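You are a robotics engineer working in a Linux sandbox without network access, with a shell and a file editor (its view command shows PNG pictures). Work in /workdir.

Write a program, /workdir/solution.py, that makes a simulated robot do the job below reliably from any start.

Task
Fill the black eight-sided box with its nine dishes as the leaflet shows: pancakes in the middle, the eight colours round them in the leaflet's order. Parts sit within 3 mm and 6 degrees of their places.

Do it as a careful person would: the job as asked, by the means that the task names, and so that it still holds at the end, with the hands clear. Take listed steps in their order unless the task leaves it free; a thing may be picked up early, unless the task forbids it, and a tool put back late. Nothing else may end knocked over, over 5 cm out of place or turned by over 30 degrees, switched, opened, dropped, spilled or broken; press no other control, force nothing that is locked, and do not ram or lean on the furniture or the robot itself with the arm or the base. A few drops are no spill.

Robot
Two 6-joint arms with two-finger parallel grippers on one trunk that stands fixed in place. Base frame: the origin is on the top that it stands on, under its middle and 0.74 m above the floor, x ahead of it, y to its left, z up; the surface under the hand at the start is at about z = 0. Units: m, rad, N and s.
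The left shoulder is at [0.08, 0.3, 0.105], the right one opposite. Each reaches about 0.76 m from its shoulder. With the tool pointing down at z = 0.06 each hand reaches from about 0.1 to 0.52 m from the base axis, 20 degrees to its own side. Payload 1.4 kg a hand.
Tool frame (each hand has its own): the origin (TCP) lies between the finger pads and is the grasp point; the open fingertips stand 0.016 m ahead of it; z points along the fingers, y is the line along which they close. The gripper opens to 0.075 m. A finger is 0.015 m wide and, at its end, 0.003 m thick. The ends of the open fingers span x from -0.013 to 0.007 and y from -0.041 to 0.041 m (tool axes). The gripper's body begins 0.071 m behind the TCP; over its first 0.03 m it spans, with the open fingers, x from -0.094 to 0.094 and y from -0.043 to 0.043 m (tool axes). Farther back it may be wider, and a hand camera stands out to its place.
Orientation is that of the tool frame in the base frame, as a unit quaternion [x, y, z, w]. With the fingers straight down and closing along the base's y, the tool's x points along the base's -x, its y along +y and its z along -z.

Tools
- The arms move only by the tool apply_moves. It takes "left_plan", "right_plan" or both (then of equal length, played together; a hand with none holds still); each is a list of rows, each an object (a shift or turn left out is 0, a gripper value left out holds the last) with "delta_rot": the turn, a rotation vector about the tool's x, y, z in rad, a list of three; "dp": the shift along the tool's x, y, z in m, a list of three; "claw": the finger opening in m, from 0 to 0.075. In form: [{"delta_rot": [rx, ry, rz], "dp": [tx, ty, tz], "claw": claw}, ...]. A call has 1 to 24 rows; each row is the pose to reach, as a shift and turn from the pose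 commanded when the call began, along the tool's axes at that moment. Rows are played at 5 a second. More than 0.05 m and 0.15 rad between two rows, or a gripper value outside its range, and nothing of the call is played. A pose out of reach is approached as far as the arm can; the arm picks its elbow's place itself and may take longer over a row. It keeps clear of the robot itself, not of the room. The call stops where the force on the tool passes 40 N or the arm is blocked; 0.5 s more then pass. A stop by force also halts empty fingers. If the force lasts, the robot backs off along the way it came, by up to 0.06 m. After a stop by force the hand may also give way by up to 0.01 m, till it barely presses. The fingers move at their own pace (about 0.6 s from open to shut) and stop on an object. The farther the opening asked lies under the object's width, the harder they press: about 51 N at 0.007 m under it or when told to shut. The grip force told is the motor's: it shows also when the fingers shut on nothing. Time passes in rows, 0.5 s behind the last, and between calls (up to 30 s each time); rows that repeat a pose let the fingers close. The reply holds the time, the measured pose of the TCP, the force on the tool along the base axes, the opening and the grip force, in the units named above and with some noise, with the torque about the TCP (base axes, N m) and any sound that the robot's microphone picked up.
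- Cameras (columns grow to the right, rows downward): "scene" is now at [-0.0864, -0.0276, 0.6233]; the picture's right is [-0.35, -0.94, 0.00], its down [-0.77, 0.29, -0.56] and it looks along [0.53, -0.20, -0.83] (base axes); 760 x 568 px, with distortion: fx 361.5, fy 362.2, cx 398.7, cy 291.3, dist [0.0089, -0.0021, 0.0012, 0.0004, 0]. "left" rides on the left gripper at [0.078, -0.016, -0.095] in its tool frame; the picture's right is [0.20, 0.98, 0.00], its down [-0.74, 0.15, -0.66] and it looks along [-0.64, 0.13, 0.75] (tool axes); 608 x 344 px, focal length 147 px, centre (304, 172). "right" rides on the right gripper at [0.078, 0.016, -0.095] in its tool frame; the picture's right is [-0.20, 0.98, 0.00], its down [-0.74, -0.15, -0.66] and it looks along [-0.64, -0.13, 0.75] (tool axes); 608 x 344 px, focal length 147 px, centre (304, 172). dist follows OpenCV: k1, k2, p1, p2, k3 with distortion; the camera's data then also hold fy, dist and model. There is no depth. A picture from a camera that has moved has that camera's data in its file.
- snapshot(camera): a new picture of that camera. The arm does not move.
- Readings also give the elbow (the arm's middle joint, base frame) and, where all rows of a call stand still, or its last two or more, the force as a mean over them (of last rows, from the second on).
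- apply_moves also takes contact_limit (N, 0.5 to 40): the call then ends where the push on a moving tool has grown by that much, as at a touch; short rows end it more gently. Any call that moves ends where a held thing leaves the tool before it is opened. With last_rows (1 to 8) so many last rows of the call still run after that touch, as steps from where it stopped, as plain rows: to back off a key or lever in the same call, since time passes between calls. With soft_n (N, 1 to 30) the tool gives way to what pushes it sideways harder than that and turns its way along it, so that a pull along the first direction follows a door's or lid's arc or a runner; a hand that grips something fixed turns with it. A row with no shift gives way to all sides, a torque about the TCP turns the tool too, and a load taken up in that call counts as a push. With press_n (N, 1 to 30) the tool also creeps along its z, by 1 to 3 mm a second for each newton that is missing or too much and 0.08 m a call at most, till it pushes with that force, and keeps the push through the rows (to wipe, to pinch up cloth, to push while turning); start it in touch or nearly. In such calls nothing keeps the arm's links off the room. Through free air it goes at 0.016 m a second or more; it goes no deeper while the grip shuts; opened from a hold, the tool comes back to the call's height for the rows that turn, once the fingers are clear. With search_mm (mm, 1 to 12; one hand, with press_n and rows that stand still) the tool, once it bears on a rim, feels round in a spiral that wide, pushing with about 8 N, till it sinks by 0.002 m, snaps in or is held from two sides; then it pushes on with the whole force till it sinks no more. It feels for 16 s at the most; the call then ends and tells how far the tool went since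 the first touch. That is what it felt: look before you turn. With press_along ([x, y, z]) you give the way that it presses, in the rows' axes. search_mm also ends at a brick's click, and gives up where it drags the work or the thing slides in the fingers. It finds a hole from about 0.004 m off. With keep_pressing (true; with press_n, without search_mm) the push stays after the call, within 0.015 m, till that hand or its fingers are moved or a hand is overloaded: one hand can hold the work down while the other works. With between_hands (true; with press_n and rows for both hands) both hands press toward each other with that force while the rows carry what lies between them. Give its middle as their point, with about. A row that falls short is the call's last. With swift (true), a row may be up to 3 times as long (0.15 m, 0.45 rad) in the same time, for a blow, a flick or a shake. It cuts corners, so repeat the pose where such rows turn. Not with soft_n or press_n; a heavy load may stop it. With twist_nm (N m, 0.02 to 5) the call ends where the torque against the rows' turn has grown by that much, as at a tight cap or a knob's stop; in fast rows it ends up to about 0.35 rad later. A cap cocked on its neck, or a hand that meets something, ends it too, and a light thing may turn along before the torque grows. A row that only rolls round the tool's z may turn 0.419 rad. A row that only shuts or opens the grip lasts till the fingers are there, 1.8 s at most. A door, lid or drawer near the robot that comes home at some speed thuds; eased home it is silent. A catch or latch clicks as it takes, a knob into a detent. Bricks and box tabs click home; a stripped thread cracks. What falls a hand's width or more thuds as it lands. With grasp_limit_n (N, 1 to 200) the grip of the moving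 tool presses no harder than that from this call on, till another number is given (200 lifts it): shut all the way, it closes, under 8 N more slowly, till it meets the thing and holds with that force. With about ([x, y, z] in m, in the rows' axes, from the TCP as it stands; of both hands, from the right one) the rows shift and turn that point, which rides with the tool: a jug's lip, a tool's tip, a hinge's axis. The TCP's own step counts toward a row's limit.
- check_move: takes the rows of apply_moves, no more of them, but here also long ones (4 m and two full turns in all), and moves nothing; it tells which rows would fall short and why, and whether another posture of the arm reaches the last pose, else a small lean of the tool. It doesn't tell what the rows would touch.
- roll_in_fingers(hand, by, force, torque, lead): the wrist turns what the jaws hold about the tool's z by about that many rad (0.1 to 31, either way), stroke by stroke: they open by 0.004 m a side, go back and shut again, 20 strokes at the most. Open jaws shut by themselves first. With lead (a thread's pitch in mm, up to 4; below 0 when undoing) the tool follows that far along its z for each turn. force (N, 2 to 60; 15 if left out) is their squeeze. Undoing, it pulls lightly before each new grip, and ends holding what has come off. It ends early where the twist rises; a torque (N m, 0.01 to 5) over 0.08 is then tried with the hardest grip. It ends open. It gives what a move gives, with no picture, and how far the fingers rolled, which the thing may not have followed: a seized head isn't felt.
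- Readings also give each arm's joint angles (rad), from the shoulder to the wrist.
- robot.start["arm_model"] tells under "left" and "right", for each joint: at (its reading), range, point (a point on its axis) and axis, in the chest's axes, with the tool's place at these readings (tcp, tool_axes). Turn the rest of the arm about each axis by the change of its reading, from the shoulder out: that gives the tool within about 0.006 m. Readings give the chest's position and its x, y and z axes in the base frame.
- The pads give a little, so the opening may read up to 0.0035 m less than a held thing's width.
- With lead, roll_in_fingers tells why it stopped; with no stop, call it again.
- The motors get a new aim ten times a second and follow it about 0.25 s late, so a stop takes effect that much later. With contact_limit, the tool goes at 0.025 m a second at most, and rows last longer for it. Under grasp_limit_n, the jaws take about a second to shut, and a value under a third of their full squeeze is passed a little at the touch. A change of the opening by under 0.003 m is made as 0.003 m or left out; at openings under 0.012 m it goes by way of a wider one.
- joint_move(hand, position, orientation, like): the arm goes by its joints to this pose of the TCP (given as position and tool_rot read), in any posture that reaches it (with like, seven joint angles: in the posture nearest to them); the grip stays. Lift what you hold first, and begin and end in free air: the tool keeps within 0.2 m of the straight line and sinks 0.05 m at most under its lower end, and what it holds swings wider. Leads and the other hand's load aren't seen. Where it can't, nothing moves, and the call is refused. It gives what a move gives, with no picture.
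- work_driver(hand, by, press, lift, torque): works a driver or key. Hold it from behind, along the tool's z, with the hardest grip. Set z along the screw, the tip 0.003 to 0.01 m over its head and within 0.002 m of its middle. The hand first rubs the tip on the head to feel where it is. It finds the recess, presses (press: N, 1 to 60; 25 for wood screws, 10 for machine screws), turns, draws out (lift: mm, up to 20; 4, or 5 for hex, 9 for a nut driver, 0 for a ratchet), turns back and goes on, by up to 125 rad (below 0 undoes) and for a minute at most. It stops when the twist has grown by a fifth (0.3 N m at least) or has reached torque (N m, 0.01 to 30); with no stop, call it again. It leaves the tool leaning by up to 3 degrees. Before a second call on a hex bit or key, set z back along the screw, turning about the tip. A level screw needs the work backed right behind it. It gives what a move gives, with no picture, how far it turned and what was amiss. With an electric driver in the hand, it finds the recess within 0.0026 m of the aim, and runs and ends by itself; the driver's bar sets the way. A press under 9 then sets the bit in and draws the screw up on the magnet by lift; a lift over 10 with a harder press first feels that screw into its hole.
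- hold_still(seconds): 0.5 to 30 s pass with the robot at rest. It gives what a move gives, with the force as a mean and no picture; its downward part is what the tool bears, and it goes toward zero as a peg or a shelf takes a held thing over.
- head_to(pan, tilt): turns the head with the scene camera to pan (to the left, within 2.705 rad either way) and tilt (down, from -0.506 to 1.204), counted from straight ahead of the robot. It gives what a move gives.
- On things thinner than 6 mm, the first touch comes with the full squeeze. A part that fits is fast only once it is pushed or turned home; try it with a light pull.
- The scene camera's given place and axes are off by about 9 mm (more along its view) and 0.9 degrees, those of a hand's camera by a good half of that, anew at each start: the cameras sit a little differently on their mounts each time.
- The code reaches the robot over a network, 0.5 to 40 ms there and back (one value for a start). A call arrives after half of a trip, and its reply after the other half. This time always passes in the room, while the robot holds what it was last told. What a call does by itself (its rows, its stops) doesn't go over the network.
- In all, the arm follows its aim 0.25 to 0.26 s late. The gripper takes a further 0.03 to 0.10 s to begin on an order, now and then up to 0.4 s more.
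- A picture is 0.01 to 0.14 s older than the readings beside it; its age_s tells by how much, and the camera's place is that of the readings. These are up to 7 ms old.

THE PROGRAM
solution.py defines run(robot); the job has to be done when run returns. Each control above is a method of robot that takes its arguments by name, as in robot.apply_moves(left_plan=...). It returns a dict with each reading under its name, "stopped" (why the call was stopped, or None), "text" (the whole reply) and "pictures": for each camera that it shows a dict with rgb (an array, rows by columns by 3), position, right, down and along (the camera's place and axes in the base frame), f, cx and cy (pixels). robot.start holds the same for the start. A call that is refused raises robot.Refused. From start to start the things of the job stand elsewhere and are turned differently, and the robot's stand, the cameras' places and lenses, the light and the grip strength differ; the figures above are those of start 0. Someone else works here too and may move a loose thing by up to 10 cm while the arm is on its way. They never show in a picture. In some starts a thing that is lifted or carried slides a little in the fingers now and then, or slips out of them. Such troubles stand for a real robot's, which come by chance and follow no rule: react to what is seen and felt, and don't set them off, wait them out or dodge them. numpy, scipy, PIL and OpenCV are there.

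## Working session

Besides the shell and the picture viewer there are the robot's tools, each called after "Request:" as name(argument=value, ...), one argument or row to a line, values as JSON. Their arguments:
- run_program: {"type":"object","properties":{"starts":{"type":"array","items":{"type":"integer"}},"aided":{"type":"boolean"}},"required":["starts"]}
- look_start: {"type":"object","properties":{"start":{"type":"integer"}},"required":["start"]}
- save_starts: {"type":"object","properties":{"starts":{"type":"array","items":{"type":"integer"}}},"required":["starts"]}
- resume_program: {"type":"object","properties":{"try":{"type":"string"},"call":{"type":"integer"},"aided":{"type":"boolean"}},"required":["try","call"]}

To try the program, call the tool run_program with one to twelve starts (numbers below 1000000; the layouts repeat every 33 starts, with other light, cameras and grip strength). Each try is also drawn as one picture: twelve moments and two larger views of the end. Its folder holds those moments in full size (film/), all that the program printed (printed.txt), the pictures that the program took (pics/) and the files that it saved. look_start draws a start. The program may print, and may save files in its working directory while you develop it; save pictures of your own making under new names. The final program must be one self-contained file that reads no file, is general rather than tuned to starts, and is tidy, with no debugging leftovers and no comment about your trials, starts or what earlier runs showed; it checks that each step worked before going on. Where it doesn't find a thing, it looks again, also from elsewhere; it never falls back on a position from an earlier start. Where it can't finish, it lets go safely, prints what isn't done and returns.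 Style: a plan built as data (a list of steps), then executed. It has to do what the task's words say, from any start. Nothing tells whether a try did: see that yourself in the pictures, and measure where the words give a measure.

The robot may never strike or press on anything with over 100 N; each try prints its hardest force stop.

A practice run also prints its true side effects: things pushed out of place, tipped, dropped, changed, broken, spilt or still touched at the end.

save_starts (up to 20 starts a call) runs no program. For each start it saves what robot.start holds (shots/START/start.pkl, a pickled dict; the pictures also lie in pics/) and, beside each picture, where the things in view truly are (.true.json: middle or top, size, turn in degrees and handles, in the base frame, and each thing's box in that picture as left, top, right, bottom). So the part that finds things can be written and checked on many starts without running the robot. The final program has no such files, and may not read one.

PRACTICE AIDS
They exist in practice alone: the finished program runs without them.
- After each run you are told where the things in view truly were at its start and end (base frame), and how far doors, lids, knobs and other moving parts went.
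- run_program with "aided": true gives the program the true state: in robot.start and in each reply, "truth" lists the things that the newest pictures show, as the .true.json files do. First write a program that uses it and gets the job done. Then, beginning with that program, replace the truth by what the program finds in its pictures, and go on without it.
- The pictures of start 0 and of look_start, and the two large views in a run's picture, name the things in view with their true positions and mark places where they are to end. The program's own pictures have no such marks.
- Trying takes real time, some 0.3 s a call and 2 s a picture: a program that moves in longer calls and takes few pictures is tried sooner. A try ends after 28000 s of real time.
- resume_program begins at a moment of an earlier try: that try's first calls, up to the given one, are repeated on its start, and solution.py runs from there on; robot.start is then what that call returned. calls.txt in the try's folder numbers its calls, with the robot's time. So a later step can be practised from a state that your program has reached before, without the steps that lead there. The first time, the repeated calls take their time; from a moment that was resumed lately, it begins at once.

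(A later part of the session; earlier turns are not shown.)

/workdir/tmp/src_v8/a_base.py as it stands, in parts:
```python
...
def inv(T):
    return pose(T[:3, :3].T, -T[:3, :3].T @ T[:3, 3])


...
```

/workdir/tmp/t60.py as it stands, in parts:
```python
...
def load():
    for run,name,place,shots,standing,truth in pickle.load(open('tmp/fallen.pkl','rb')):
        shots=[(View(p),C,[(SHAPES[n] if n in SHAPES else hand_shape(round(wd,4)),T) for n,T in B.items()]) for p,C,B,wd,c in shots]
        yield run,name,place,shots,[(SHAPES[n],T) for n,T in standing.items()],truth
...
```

View /workdir/runs/023_start64/film.png

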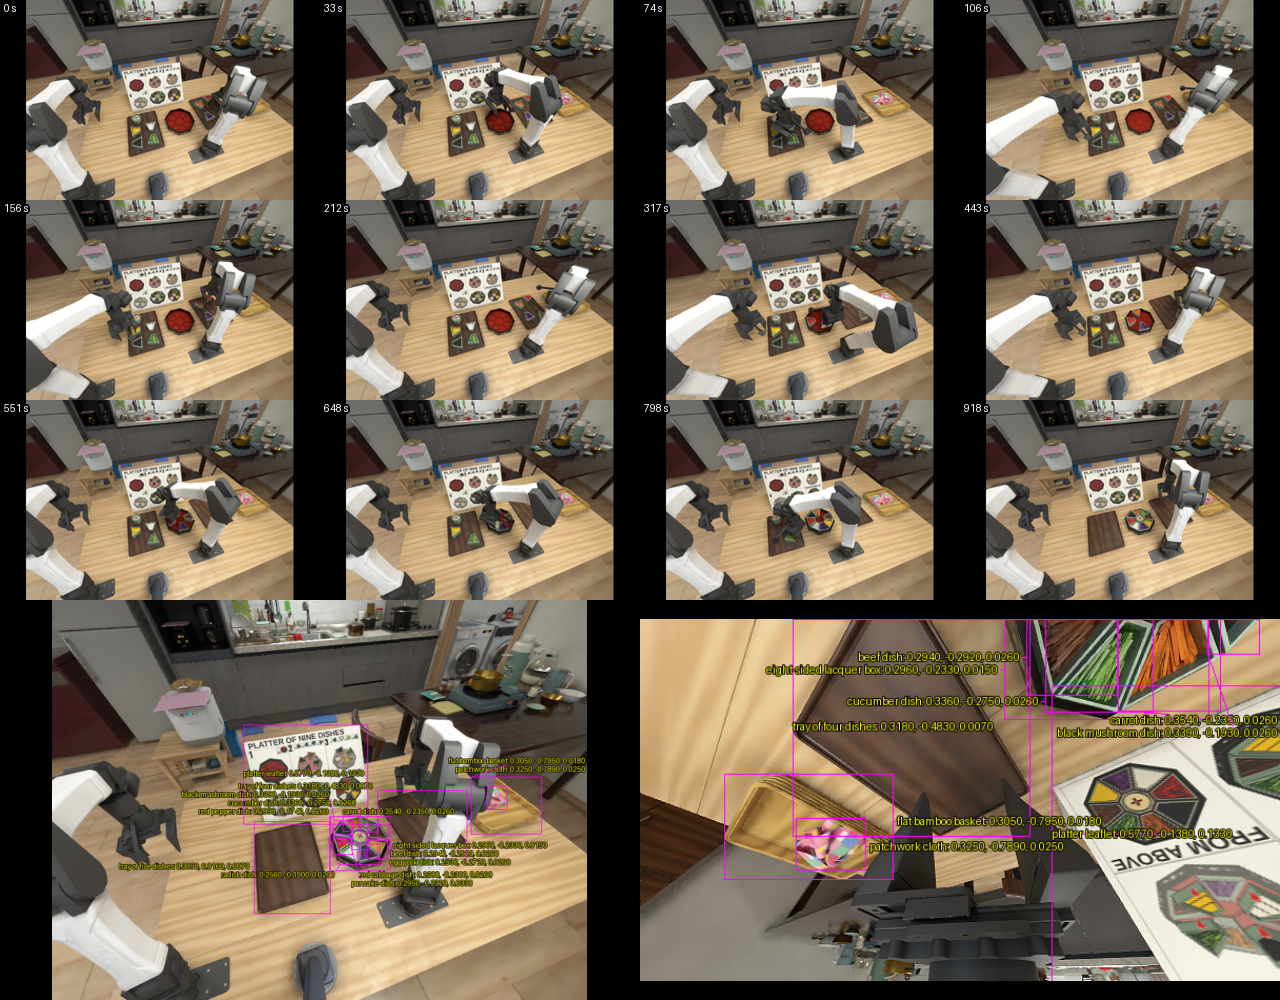

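```bash
cd /workdir && for d in runs/023_start*; do echo "== $d: $(md5sum < $d/solution.py | cut -c1-8) $(tail -1 $d/calls.txt) | $(awk '{print $4}' $d/calls.txt | sort | uniq -c | tr '\n' ' ') | pics $(ls $d/pics/*.png | wc -l)"; done; ls runs/023_start64/pics | head -20; cat runs/023_start64/pics/$(ls runs/023_start64/pics | grep json | sed -n 12p)
```

```text
== runs/023_start100: 32a19d38 418 672.2 s apply_moves |     265 apply_moves      16 joint_move     137 snapshot  | pics 140
== runs/023_start54: 32a19d38 687 902.6 s apply_moves |     353 apply_moves     147 check_move      18 joint_move     169 snapshot  | pics 172
== runs/023_start59: 32a19d38 408 665.5 s apply_moves |     252 apply_moves      21 joint_move     135 snapshot  | pics 138
== runs/023_start60: 32a19d38 431 718.1 s apply_moves |     273 apply_moves      20 joint_move     138 snapshot  | pics 141
== runs/023_start61: 32a19d38 501 820.4 s apply_moves |     331 apply_moves       1 check_move      16 joint_move     153 snapshot  | pics 156
== runs/023_start62: 32a19d38 377 649.2 s apply_moves |     219 apply_moves       7 check_move      14 joint_move     137 snapshot  | pics 140
== runs/023_start63: 32a19d38 407 680.6 s apply_moves |     255 apply_moves      14 joint_move     138 snapshot  | pics 141
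== runs/023_start64: 32a19d38 535 918.0 s apply_moves |     311 apply_moves      14 check_move      20 joint_move     190 snapshot  | pics 193
== runs/023_start65: 32a19d38 482 788.4 s apply_moves |     309 apply_moves      21 joint_move     152 snapshot  | pics 155
== runs/023_start99: 32a19d38 380 599.7 s apply_moves |     245 apply_moves       1 check_move      12 joint_move     122 snapshot  | pics 125
000_left.json
000_left.png
000_right.json
000_right.png
000_scene.json
000_scene.png
001_scene.json
001_scene.png
005_right.json
005_right.png
008_right.json
008_right.png
012_right.json
012_right.png
015_right.json
015_right.png
016_right.json
016_right.png
017_scene.json
017_scene.png
{"position": [-0.0773, -0.0259, 0.6334], "right": [-0.2991, -0.9542, 0.0], "down": [-0.7157, 0.2243, -0.6614], "along": [0.6311, -0.1978, -0.75], "f": 301.9, "cx": 398.7, "cy": 291.3, "fy": 302.5, "dist": [0.0089, -0.0021, 0.0012, 0.0004, 0], "model": "radial", "age_s": 0.047}
```

```bash
cd /workdir && mkdir -p tmp/audit && cat > tmp/audit/sheet.py <<'E'
import sys, glob, json, os, cv2, numpy as np
for d in sorted(glob.glob('runs/023_start*')):
    s = d.split('start')[1]
    files = sorted(glob.glob(d + '/pics/*.json'), key=lambda f: int(os.path.basename(f).split('_')[0]))
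    rows = []
    for f in files:
        n, cam = os.path.basename(f)[:-5].split('_')
        j = json.load(open(f))
        p, r, dn, al = (np.array(j[k]) for k in ('position', 'right', 'down', 'along'))
        if cam == 'scene':
            rows.append((int(n), cam, None, f)); continue
        sg = 1 if cam == 'right' else -1
        Rc = np.array([[-0.20*sg, 0.98, 0], [-0.74, -0.15*sg, -0.66], [-0.64, -0.13*sg, 0.75]]).T
        R = np.c_[r, dn, al] @ np.linalg.inv(Rc)
        tcp = p - R @ np.array([0.078, 0.016*sg, -0.095])
        rows.append((int(n), cam, tcp, f))
    # visits: runs of pictures taken by one hand at one place
    visits = []
    for n, cam, tcp, f in rows:
        if tcp is None:
            visits.append(dict(cam='scene', items=[(n, None, f)])); continue
        v = visits[-1] if visits else None
        if v and v['cam'] == cam and np.linalg.norm(v['items'][-1][1][:2] - tcp[:2]) < 0.035:
            v['items'].append((n, tcp, f))
        else:
            visits.append(dict(cam=cam, items=[(n, tcp, f)]))
    print('==', s)
    out = []
    for v in visits:
        if v['cam'] == 'scene':
            out.append(f"S{v['items'][0][0]}"); continue
        z = [t[2] for _, t, _ in v['items']]
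        xy = v['items'][int(np.argmin(z))][1][:2]
        if min(z) < 0.055:
            out.append(f"\n  {v['cam'][0].upper()}{v['items'][0][0]:>4} ({xy[0]:.2f},{xy[1]:+.2f}) z " + ' '.join(f'{1000*a:.0f}' for a in z) + ' |')
        else:
            out.append(f"{v['cam'][0]}{v['items'][0][0]}" + (f"x{len(z)}" if len(z) > 1 else ''))
    print(' '.join(out))
E
python3 tmp/audit/sheet.py
```

```text
== 100
l0 S0 r0 S1 r5 r8 r12 r15x2 S17 r20 
  R  24 (0.36,-0.49) z 96 61 42 122 95 59 41 91 | 
  R  54 (0.29,-0.11) z 95 80 65 65 50 98 | 
  R  80 (0.29,-0.36) z 96 60 41 96 | 
  R  91 (0.23,-0.17) z 94 85 69 69 70 69 51 53 96 | 
  R 132 (0.41,-0.39) z 94 60 40 38 93 | 
  R 147 (0.35,-0.17) z 96 83 68 68 49 93 | 
  R 169 (0.23,-0.47) z 99 61 43 100 96 50 40 97 101 64 44 99 | 
  R 207 (0.29,-0.22) z 96 78 63 47 99 | 
  R 223 (0.23,+0.10) z 103 65 44 99 | 
  R 237 (0.33,-0.13) z 99 82 69 52 99 | 
  R 257 (0.31,+0.11) z 104 71 48 46 47 102 | 
  R 277 (0.25,-0.21) z 98 79 80 65 66 48 99 | 
  R 299 (0.31,+0.01) z 100 60 42 41 42 43 95 95 55 42 96 102 67 47 99 | 
  R 346 (0.25,-0.13) z 99 82 66 67 49 99 | 
  R 364 (0.23,+0.02) z 101 64 45 100 104 60 49 104 99 64 43 42 44 98 | 
  R 406 (0.33,-0.21) z 95 80 64 46 95 | r424 r427x5 r443x6
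== 54
l0 S0 r0 S1 r5 r8 r12 r15x2 S17 r20 S21 r24 
  R  28 (0.38,-0.42) z 95 58 41 93 | 
  R  39 (0.35,-0.07) z 96 79 80 65 46 96 | 
  R  68 (0.31,-0.31) z 94 57 37 90 | 
  R  84 (0.29,-0.13) z 97 79 66 66 49 98 | 
  R 109 (0.20,-0.35) z 99 61 41 41 40 95 | 
  R 125 (0.34,-0.18) z 94 78 62 47 96 | 
  R 143 (0.39,-0.33) z 98 61 41 93 96 52 41 95 93 57 37 92 | 
  R 177 (0.40,-0.13) z 97 83 83 65 48 100 | 
  R 236 (0.31,+0.08) z 104 70 45 44 44 102 101 56 46 101 102 73 45 45 101 95 58 45 98 99 66 44 97 | 
  R 345 (0.30,-0.08) z 96 80 80 64 47 98 | l399 l401 l404 
  L 406 (0.31,+0.17) z 123 96 60 40 94 | 
  L 453 (0.30,+0.07) z 96 53 42 96 | 
  R 466 (0.30,+0.08) z 104 62 43 93 | 
  R 478 (0.30,-0.17) z 98 83 82 82 67 67 67 67 49 101 | 
  R 555 (0.25,+0.08) z 104 70 47 99 97 55 44 103 103 70 48 104 | 
  R 592 (0.38,-0.17) z 97 80 65 64 65 47 98 | 
  L 615 (0.40,+0.15) z 95 61 41 93 | 
  L 625 (0.25,+0.08) z 96 54 43 95 | 
  R 639 (0.25,+0.09) z 103 62 44 100 | 
  R 656 (0.39,-0.09) z 96 82 68 51 99 | r672 
  L 678 (0.40,+0.06) z 112 72 53 107 | 
  L 691 (0.24,+0.07) z 108 65 55 98 | r705x4 r715x6
== 59
l0 S0 r0 S1 r5 r8 r12 r15x2 S17 r20 
  R  24 (0.37,-0.51) z 94 57 37 90 | 
  R  39 (0.29,-0.16) z 93 77 62 47 97 | 
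  R  59 (0.25,-0.40) z 95 57 38 94 | 
  R  74 (0.24,-0.21) z 97 81 65 48 99 | 
  R  95 (0.26,-0.52) z 96 61 40 95 | 
  R 105 (0.29,-0.28) z 94 78 63 44 93 | r121 
  R 127 (0.31,-0.42) z 97 60 40 95 | 
  R 137 (0.35,-0.21) z 97 79 81 65 48 98 | 
  R 167 (0.21,+0.06) z 103 66 44 99 | 
  R 180 (0.34,-0.17) z 94 78 77 62 46 97 | 
  R 210 (0.31,-0.03) z 99 62 42 123 96 62 42 39 93 93 51 40 97 100 65 44 98 | 
  R 264 (0.25,-0.18) z 97 79 63 45 95 | 
  R 281 (0.30,+0.07) z 102 68 45 100 | 
  R 293 (0.25,+0.02) z 99 56 44 99 101 63 42 97 | 
  R 317 (0.25,-0.26) z 96 80 81 66 50 97 | 
  R 336 (0.23,-0.03) z 98 61 39 40 95 100 56 44 101 97 62 40 95 | 
  R 372 (0.34,-0.26) z 91 76 61 60 61 60 91 93 75 75 60 60 60 44 94 | r422 r426x4 r438x6
== 60
l0 S0 r0 S1 r5 r9 r13 r16x2 S18 r21 S22 r25 
  R  29 (0.42,-0.47) z 101 64 44 97 | r42x6 
  R  67 (0.26,-0.35) z 108 70 50 52 109 | 
  R  90 (0.23,-0.15) z 100 82 83 67 49 98 | 
  R 115 (0.26,-0.48) z 102 65 45 100 | 
  R 126 (0.29,-0.22) z 100 85 70 53 100 | 
  R 144 (0.42,-0.35) z 102 64 46 127 102 68 52 105 | 
  R 175 (0.35,-0.15) z 99 85 69 50 99 | 
  R 192 (0.22,+0.14) z 100 61 44 100 | r206x6 
  R 237 (0.31,+0.14) z 106 73 49 105 | 
  R 256 (0.26,-0.19) z 103 87 71 54 102 | 
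  R 275 (0.32,+0.04) z 99 60 42 94 99 59 48 103 102 67 47 45 129 102 70 46 99 | 
  R 330 (0.25,-0.11) z 98 80 65 47 99 | 
  R 346 (0.23,+0.04) z 99 60 41 97 101 56 47 103 103 66 47 45 47 103 | 
  R 391 (0.34,-0.20) z 99 83 67 67 49 97 | r406 l410 l412 l415 l417 
  L 420 (0.42,+0.09) z 109 73 52 106 | 
  L 436 (0.25,+0.02) z 105 62 53 94 | 
  R 450 (0.23,+0.05) z 112 75 55 108 | r459x7
== 61
l0 S0 r0 S1 r5 r8 r12 r15x2 S17 r20 S21 r24 
  R  30 (0.21,-0.38) z 95 57 39 39 39 93 | 
  R  49 (0.26,-0.17) z 94 79 64 64 47 96 | 
  R  72 (0.26,-0.48) z 96 62 40 96 | 
  R  87 (0.31,-0.24) z 95 78 63 47 95 | 
  R 103 (0.32,-0.37) z 96 59 38 96 | 
  R 118 (0.38,-0.19) z 97 81 66 46 97 | 
  R 141 (0.39,-0.46) z 98 58 41 94 96 51 39 40 96 97 61 41 94 | 
  R 184 (0.33,-0.12) z 95 79 64 64 46 97 | 
  R 212 (0.24,+0.12) z 104 71 45 45 101 | 
  R 228 (0.37,-0.14) z 93 79 62 63 63 46 97 | 
  R 257 (0.33,+0.02) z 100 66 42 99 98 54 44 98 99 65 44 95 | 
  R 296 (0.28,-0.13) z 96 80 66 47 98 | l318 l321 l324 
  L 326 (0.32,+0.11) z 123 97 59 39 41 94 | 
  L 343 (0.31,+0.02) z 96 53 42 95 | 
  R 359 (0.31,+0.03) z 102 62 43 98 | 
  R 371 (0.28,-0.22) z 98 81 66 66 47 98 | 
  R 398 (0.25,+0.03) z 102 64 43 97 95 51 42 43 99 100 65 44 43 97 | 
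  R 449 (0.35,-0.23) z 95 78 63 63 46 97 | r468 
  L 473 (0.41,+0.06) z 112 74 54 57 55 109 | l494x4 r512x4 r526x7
== 62
l0 S0 r0 S1 r5 r8 r12 r15x2 S17 r20 S21 r24 S25 r28 S29 r32 S33 r36 S37 r40 S41 
  R  45 (0.41,-0.51) z 97 60 42 95 | 
  R  57 (0.28,-0.15) z 95 80 64 64 46 96 | 
  R  83 (0.24,-0.39) z 96 59 39 94 | 
  R  94 (0.23,-0.21) z 95 79 64 47 96 | 
  R 113 (0.24,-0.51) z 97 61 40 93 | 
  R 124 (0.29,-0.27) z 93 76 61 45 95 | 
  R 138 (0.37,-0.40) z 97 61 41 94 | 
  R 148 (0.35,-0.21) z 96 81 67 66 48 47 96 | 
  R 170 (0.22,+0.07) z 102 64 45 97 | 
  R 182 (0.33,-0.17) z 93 77 77 63 62 45 94 | 
  R 205 (0.30,-0.03) z 97 59 41 95 94 52 40 96 97 63 42 94 | 
  R 240 (0.24,-0.18) z 96 78 63 46 95 | l261 l263 l266 
  L 268 (0.36,+0.08) z 124 95 58 39 94 | 
  L 288 (0.31,-0.03) z 96 52 40 97 | 
  R 302 (0.31,-0.02) z 99 61 43 96 | 
  R 312 (0.25,-0.25) z 98 80 64 65 48 96 | 
  R 333 (0.23,-0.03) z 98 61 41 95 96 52 42 100 97 61 41 94 | 
  R 372 (0.33,-0.25) z 94 77 79 62 45 94 | r390 
  R 393 (0.40,-0.04) z 113 75 54 107 | r405x6
== 63
l0 S0 r0 S1 r5 r8 r12 r15x2 S17 r20 
  R  24 (0.35,-0.50) z 97 61 42 95 | 
  R  35 (0.29,-0.11) z 96 79 65 47 95 | 
  R  60 (0.26,-0.38) z 97 60 39 94 | 
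  R  73 (0.23,-0.16) z 90 76 76 61 61 46 96 | 
  R  95 (0.26,-0.48) z 96 60 41 95 | 
  R 105 (0.29,-0.22) z 96 77 77 63 44 95 | 
  R 125 (0.37,-0.39) z 97 62 41 94 | 
  R 135 (0.35,-0.16) z 97 82 67 67 49 49 97 | 
  R 165 (0.23,+0.13) z 102 62 43 44 100 | 
  R 182 (0.33,-0.12) z 96 81 81 67 67 48 97 | 
  R 208 (0.30,+0.02) z 98 61 42 40 96 95 53 42 100 97 63 43 96 | 
  R 250 (0.25,-0.12) z 97 79 80 65 64 47 95 | l270 l272 l276 
  L 278 (0.32,+0.12) z 119 95 60 40 40 93 | 
  L 293 (0.30,+0.05) z 93 50 52 43 43 95 | 
  R 314 (0.29,+0.05) z 100 62 42 99 | 
  R 328 (0.25,-0.20) z 96 78 79 63 46 95 | 
  L 344 (0.42,+0.13) z 93 62 36 92 | 
  L 359 (0.31,+0.05) z 91 47 37 91 | 
  R 375 (0.30,+0.04) z 99 59 41 41 98 | 
  R 389 (0.33,-0.21) z 93 77 61 62 62 46 95 | r415 r419x5 r436x6
== 64
l0 S0 r0 S1 r5 r8 r12 r15x2 S17 r20 S21 r24 S25 r28 S29 r32 S33 r36 S37 r40 S41 l45 l48 l52 l55 l57 S58 l61 r62 l63 S64 r66 S67 r69 S70 r72 S73 r78 S79 r81 S82 r84 S85 l87 S88 l90 r93 l94 S96 r98 
  R 102 (0.42,-0.55) z 98 57 42 97 | 
  R 118 (0.30,-0.17) z 95 80 81 67 48 96 | 
  R 138 (0.25,-0.44) z 97 59 41 40 96 | 
  R 153 (0.24,-0.22) z 97 81 82 66 50 99 | 
  R 177 (0.37,-0.44) z 97 61 41 94 | 
  R 187 (0.35,-0.23) z 96 80 65 66 47 48 99 | 
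  R 219 (0.22,-0.55) z 99 62 42 98 99 55 44 101 99 64 44 99 | 
  R 254 (0.29,-0.29) z 95 79 64 46 96 | 
  R 270 (0.24,+0.06) z 104 68 102 100 68 46 98 | 
  R 292 (0.34,-0.18) z 100 84 84 85 84 70 68 70 69 50 101 | 
  R 342 (0.30,-0.02) z 101 65 44 44 43 96 99 56 45 45 101 101 65 45 97 | 
  R 385 (0.26,-0.18) z 97 79 64 46 97 | 
  R 404 (0.30,+0.08) z 106 70 48 48 105 | 
  R 421 (0.29,+0.01) z 101 58 47 102 104 67 48 46 46 48 104 | 
  R 458 (0.25,-0.27) z 97 81 81 65 46 97 | 
  R 479 (0.21,-0.02) z 102 65 44 43 44 99 99 57 46 101 103 67 47 47 45 100 | 
  R 519 (0.34,-0.27) z 94 78 78 64 46 96 | r540 r545x4 r559x6
== 65
l0 S0 r0 S1 r5 r9 r13 r16x2 S18 r21 S22 r25 
  R  29 (0.36,-0.48) z 98 60 41 95 | 
  R  43 (0.36,-0.11) z 96 79 64 64 48 97 | 
  R  75 (0.25,-0.40) z 104 66 46 47 105 | 
  R  92 (0.29,-0.17) z 100 82 68 67 50 98 | 
  R 122 (0.39,-0.38) z 98 61 41 95 | 
  R 133 (0.41,-0.18) z 98 84 84 67 48 99 | r162 
  R 168 (0.28,-0.46) z 99 62 42 96 102 56 45 103 100 63 44 99 | 
  R 207 (0.35,-0.23) z 96 80 65 46 96 | 
  R 224 (0.21,+0.13) z 103 66 45 103 | 
  R 237 (0.40,-0.14) z 99 87 86 72 72 54 55 103 | 
  R 273 (0.30,+0.13) z 107 73 51 48 106 | 
  R 289 (0.31,-0.22) z 100 81 82 67 49 49 99 | 
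  R 316 (0.31,+0.03) z 102 62 42 98 98 58 45 46 102 101 67 44 127 101 67 46 100 | 
  R 371 (0.31,-0.13) z 99 89 89 73 73 57 54 98 | 
  R 395 (0.22,+0.03) z 101 63 44 100 101 57 46 102 104 68 46 101 | 
  R 429 (0.39,-0.22) z 98 86 86 70 53 96 | r447 l451 l453 l456 l458 
  L 462 (0.41,+0.07) z 111 71 54 55 55 55 110 | l483x4 r502x4 r512x6
== 99
l0 S0 r0 S1 r6 r9 r13 r16x2 S18 r21 
  R  25 (0.32,-0.53) z 98 63 43 95 | 
  R  37 (0.30,-0.14) z 96 79 65 47 95 | 
  R  63 (0.20,-0.43) z 97 60 40 41 96 | 
  R  81 (0.24,-0.19) z 95 79 64 64 64 46 96 | 
  R 107 (0.19,-0.53) z 99 63 42 99 | 
  R 122 (0.28,-0.26) z 95 78 64 47 95 | 
  R 141 (0.33,-0.41) z 97 60 41 94 | 
  R 151 (0.35,-0.21) z 95 80 65 47 95 | 
  R 178 (0.16,+0.09) z 102 66 47 101 | 
  R 189 (0.35,-0.17) z 98 82 81 65 65 48 96 | 
  R 220 (0.25,+0.09) z 102 67 45 98 | 
  R 233 (0.25,-0.24) z 96 78 63 64 64 62 46 47 96 | 
  R 268 (0.26,+0.00) z 100 63 44 99 98 54 55 45 45 99 98 64 42 96 | 
  R 307 (0.26,-0.15) z 96 78 79 63 46 97 | 
  R 326 (0.18,+0.00) z 100 63 45 100 100 55 59 45 100 101 64 44 98 | 
  R 365 (0.33,-0.25) z 97 78 63 63 44 97 | r388 r392x4 r403x7
```

```bash
cd /workdir && cat > tmp/audit/strip.py <<'E'
import sys, glob, os, cv2, numpy as np
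def strip(s, first, count, skip=0):
    files = sorted(glob.glob(f'runs/023_start{s}/pics/*.png'), key=lambda f: int(os.path.basename(f).split('_')[0]))
    files = [f for f in files if int(os.path.basename(f).split('_')[0]) >= first][skip:skip+count]
    ims = []
    for f in files:
        im = cv2.imread(f)[20:290, 150:470].copy()
        cv2.putText(im, f'{s}:{os.path.basename(f)[:-4]}', (4, 16), 0, 0.55, (0, 255, 255), 2)
        ims.append(im)
    return np.hstack(ims)
rows = [strip(100, 24, 6, 1), strip(59, 210, 6, 1), strip(60, 144, 6, 1), strip(60, 275, 6, 10), strip(65, 316, 6, 10)]
cv2.imwrite('tmp/audit/a.png', np.vstack(rows))
rows = [strip(64, 270, 6, 0), strip(59, 372, 6, 2), strip(60, 42, 6), strip(60, 206, 6), strip(54, 236, 6, 3), strip(54, 236, 6, 11)]
cv2.imwrite('tmp/audit/b.png', np.vstack(rows))
E
python3 tmp/audit/strip.py
```

```text
(no output)
```

View /workdir/tmp/audit/a.png

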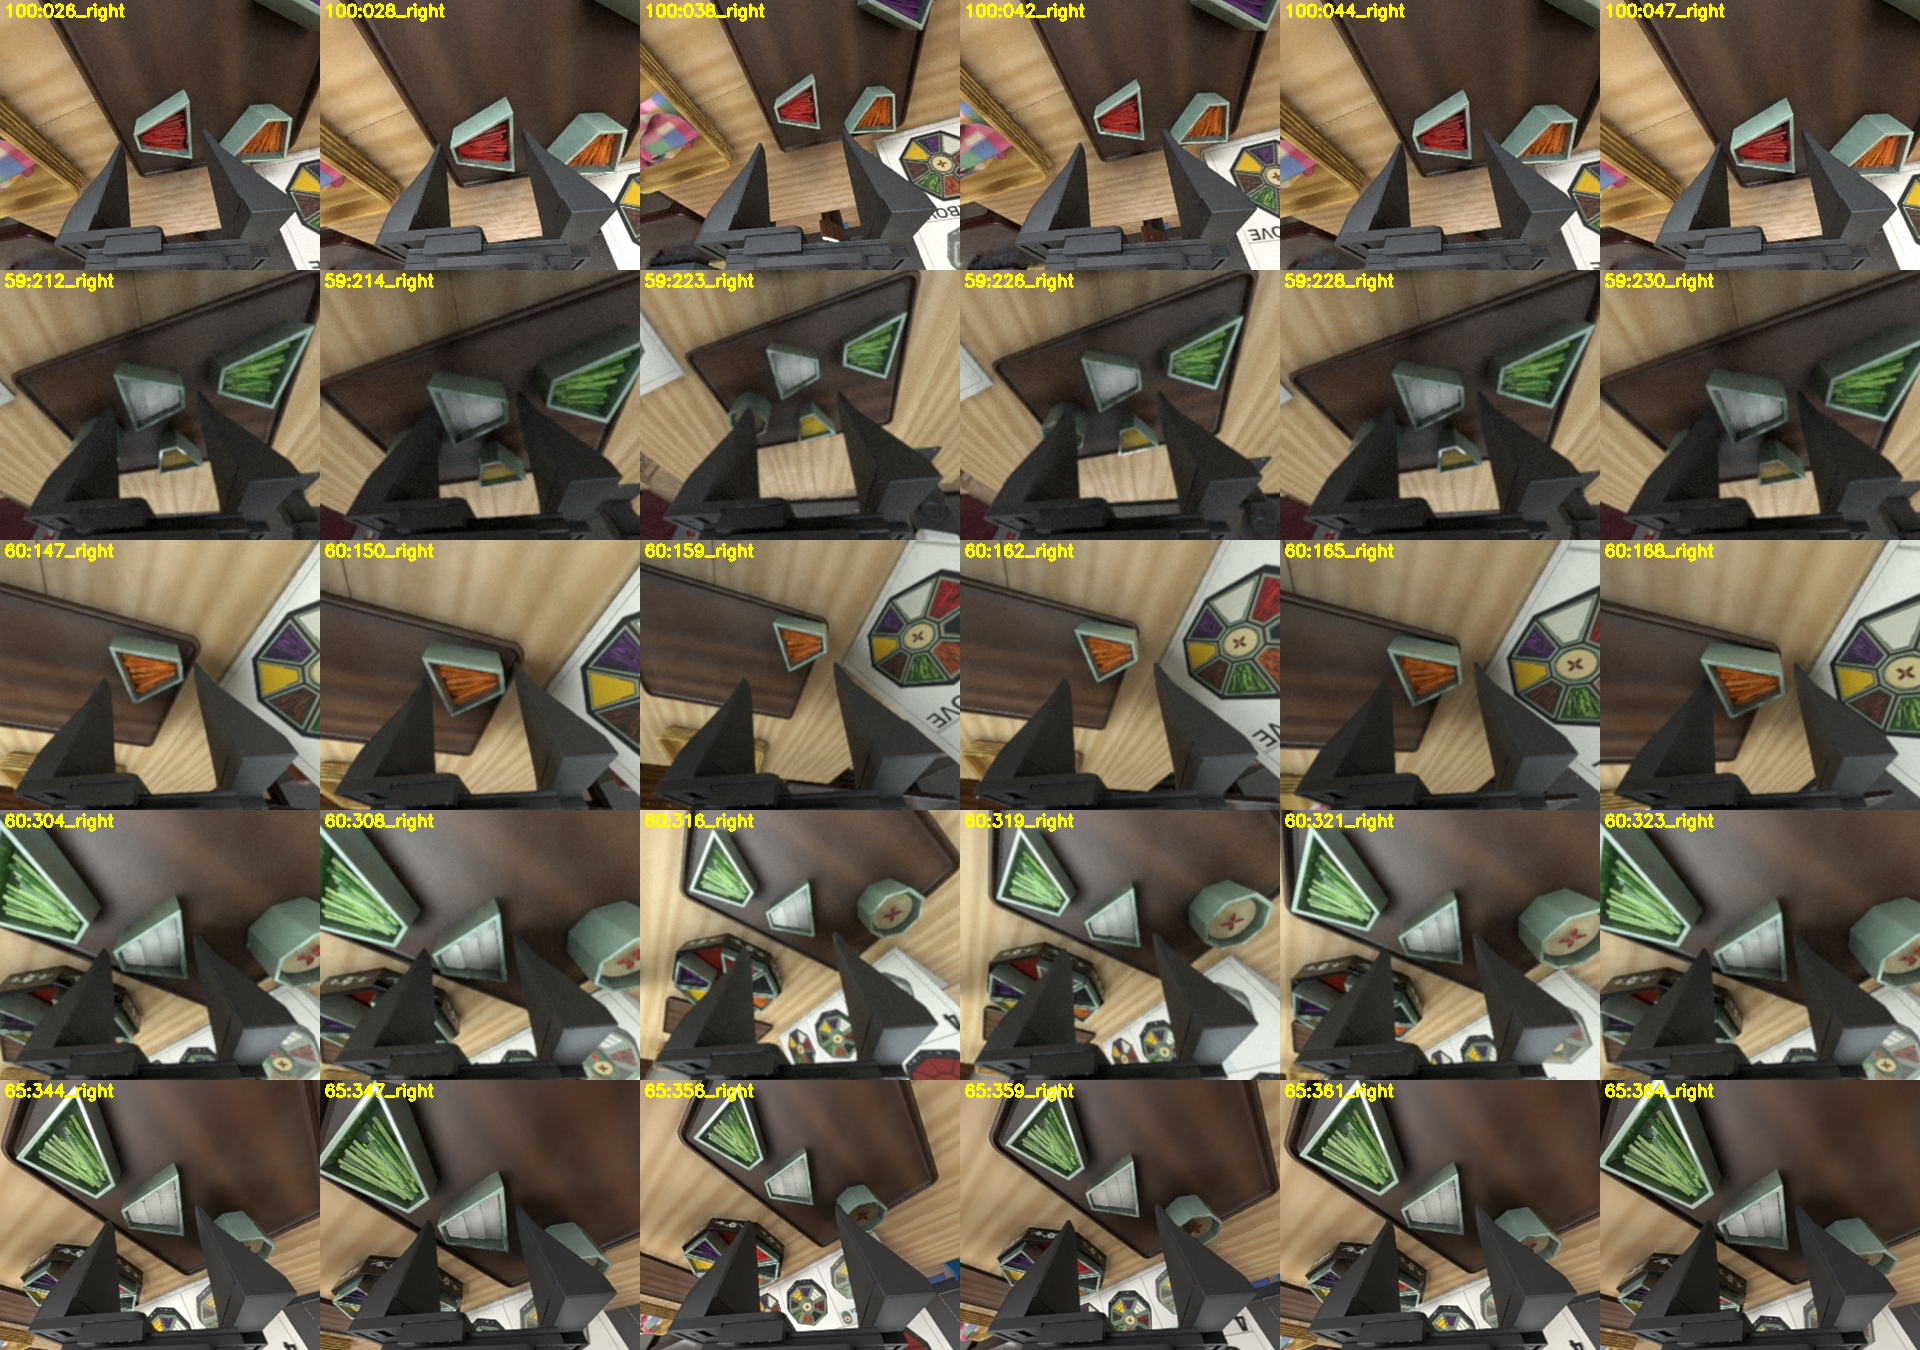

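View /workdir/tmp/audit/b.png

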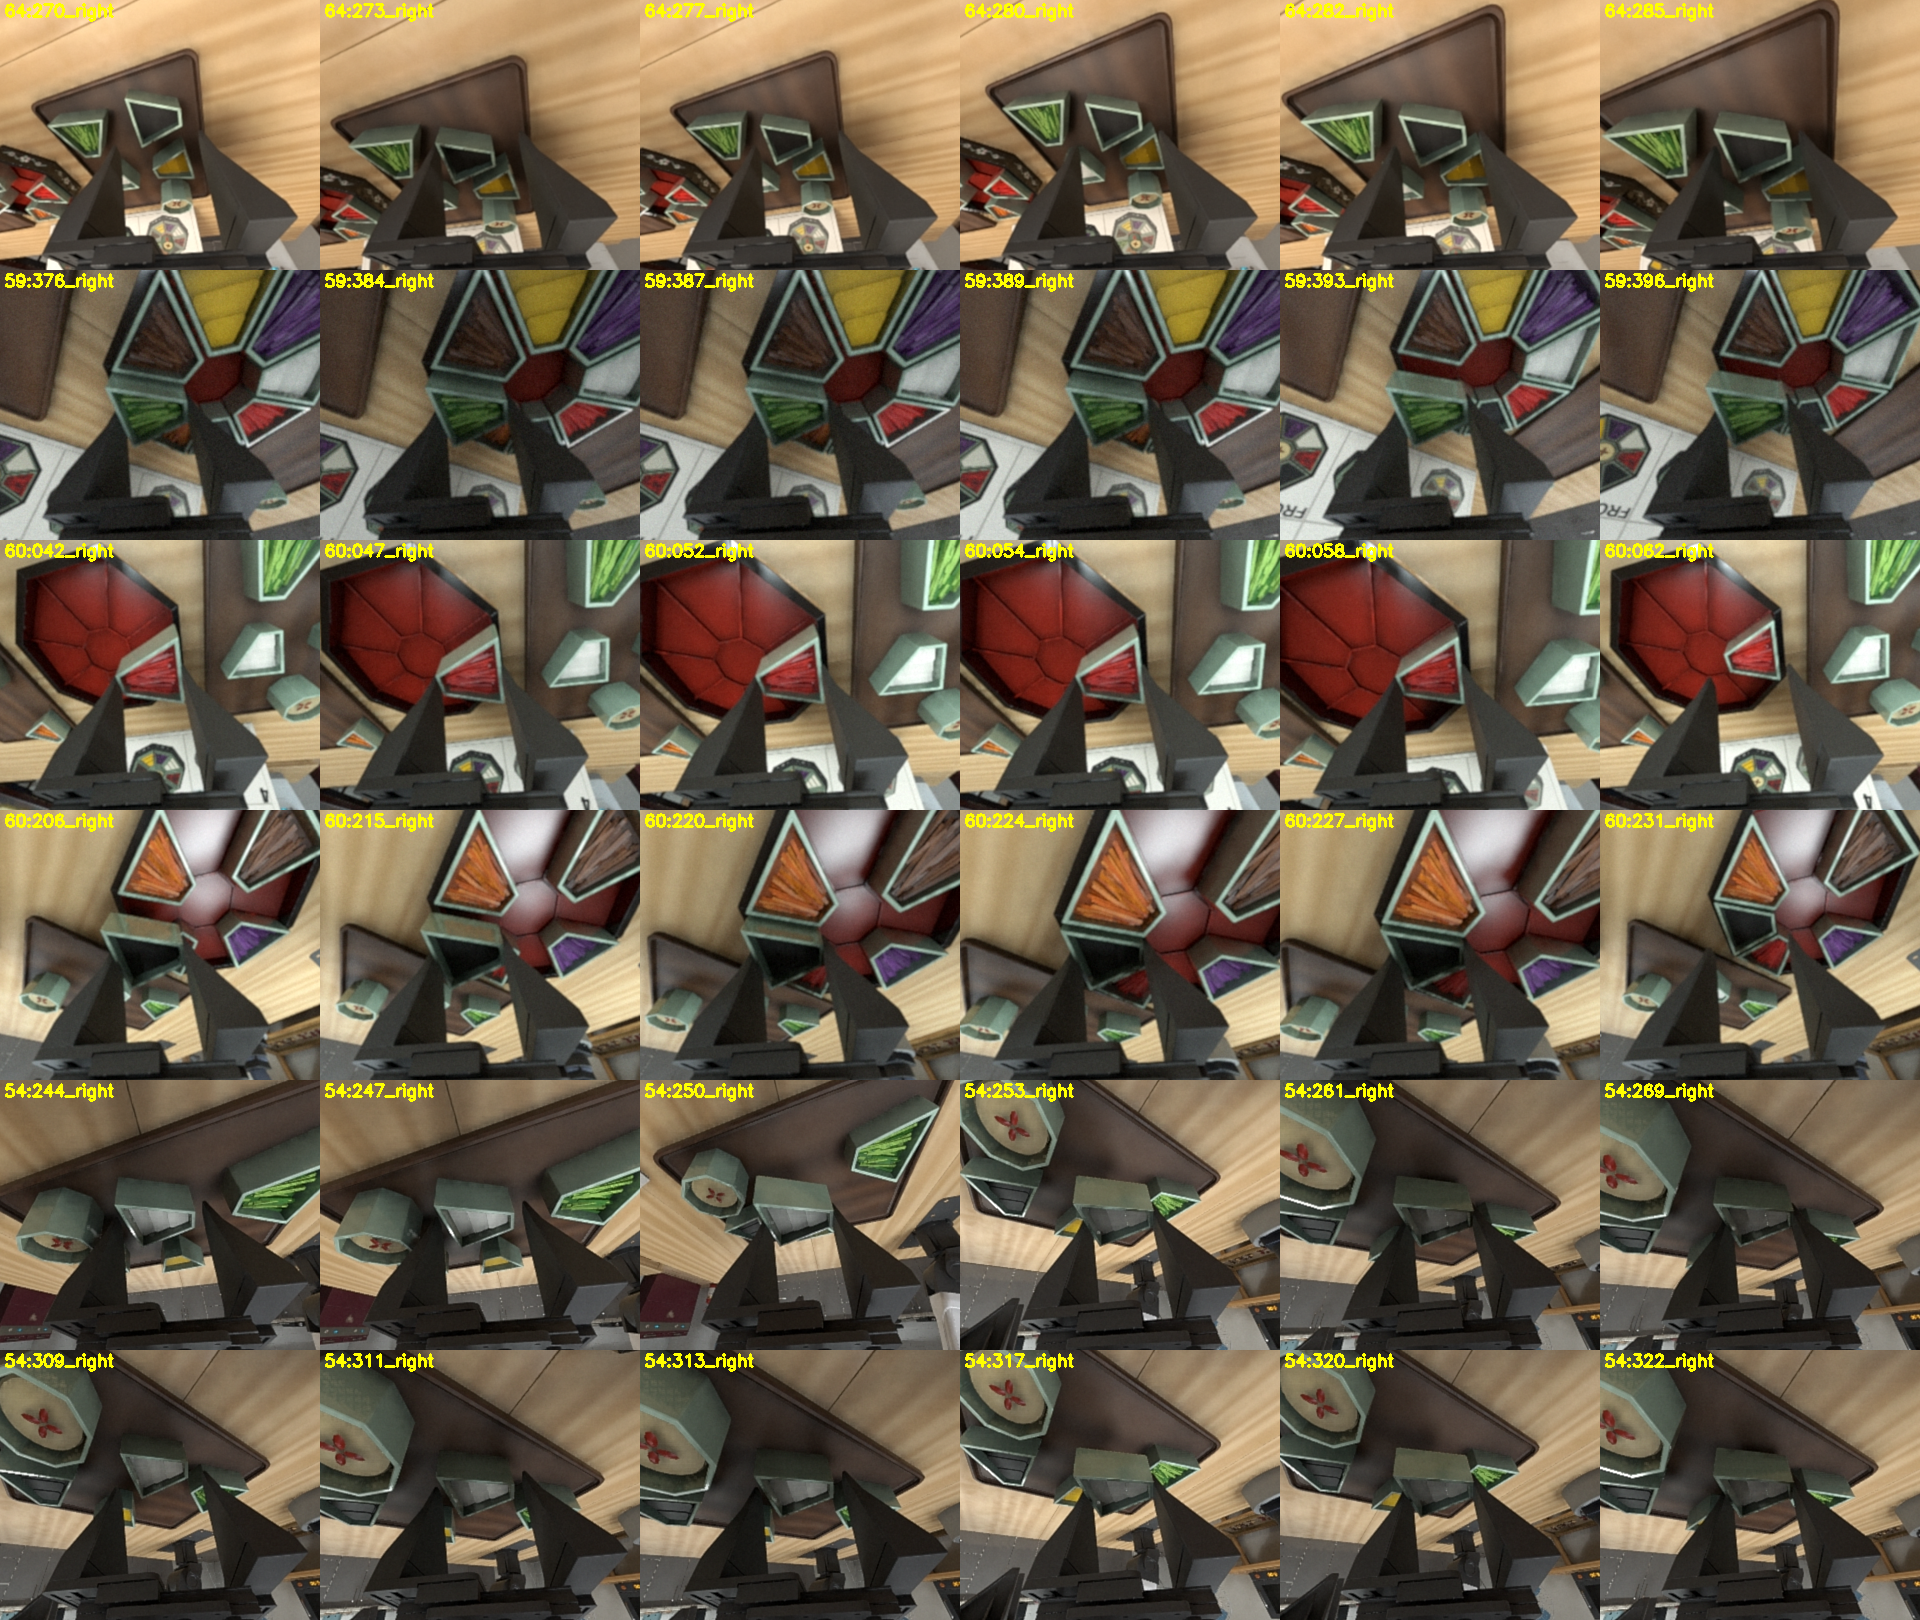

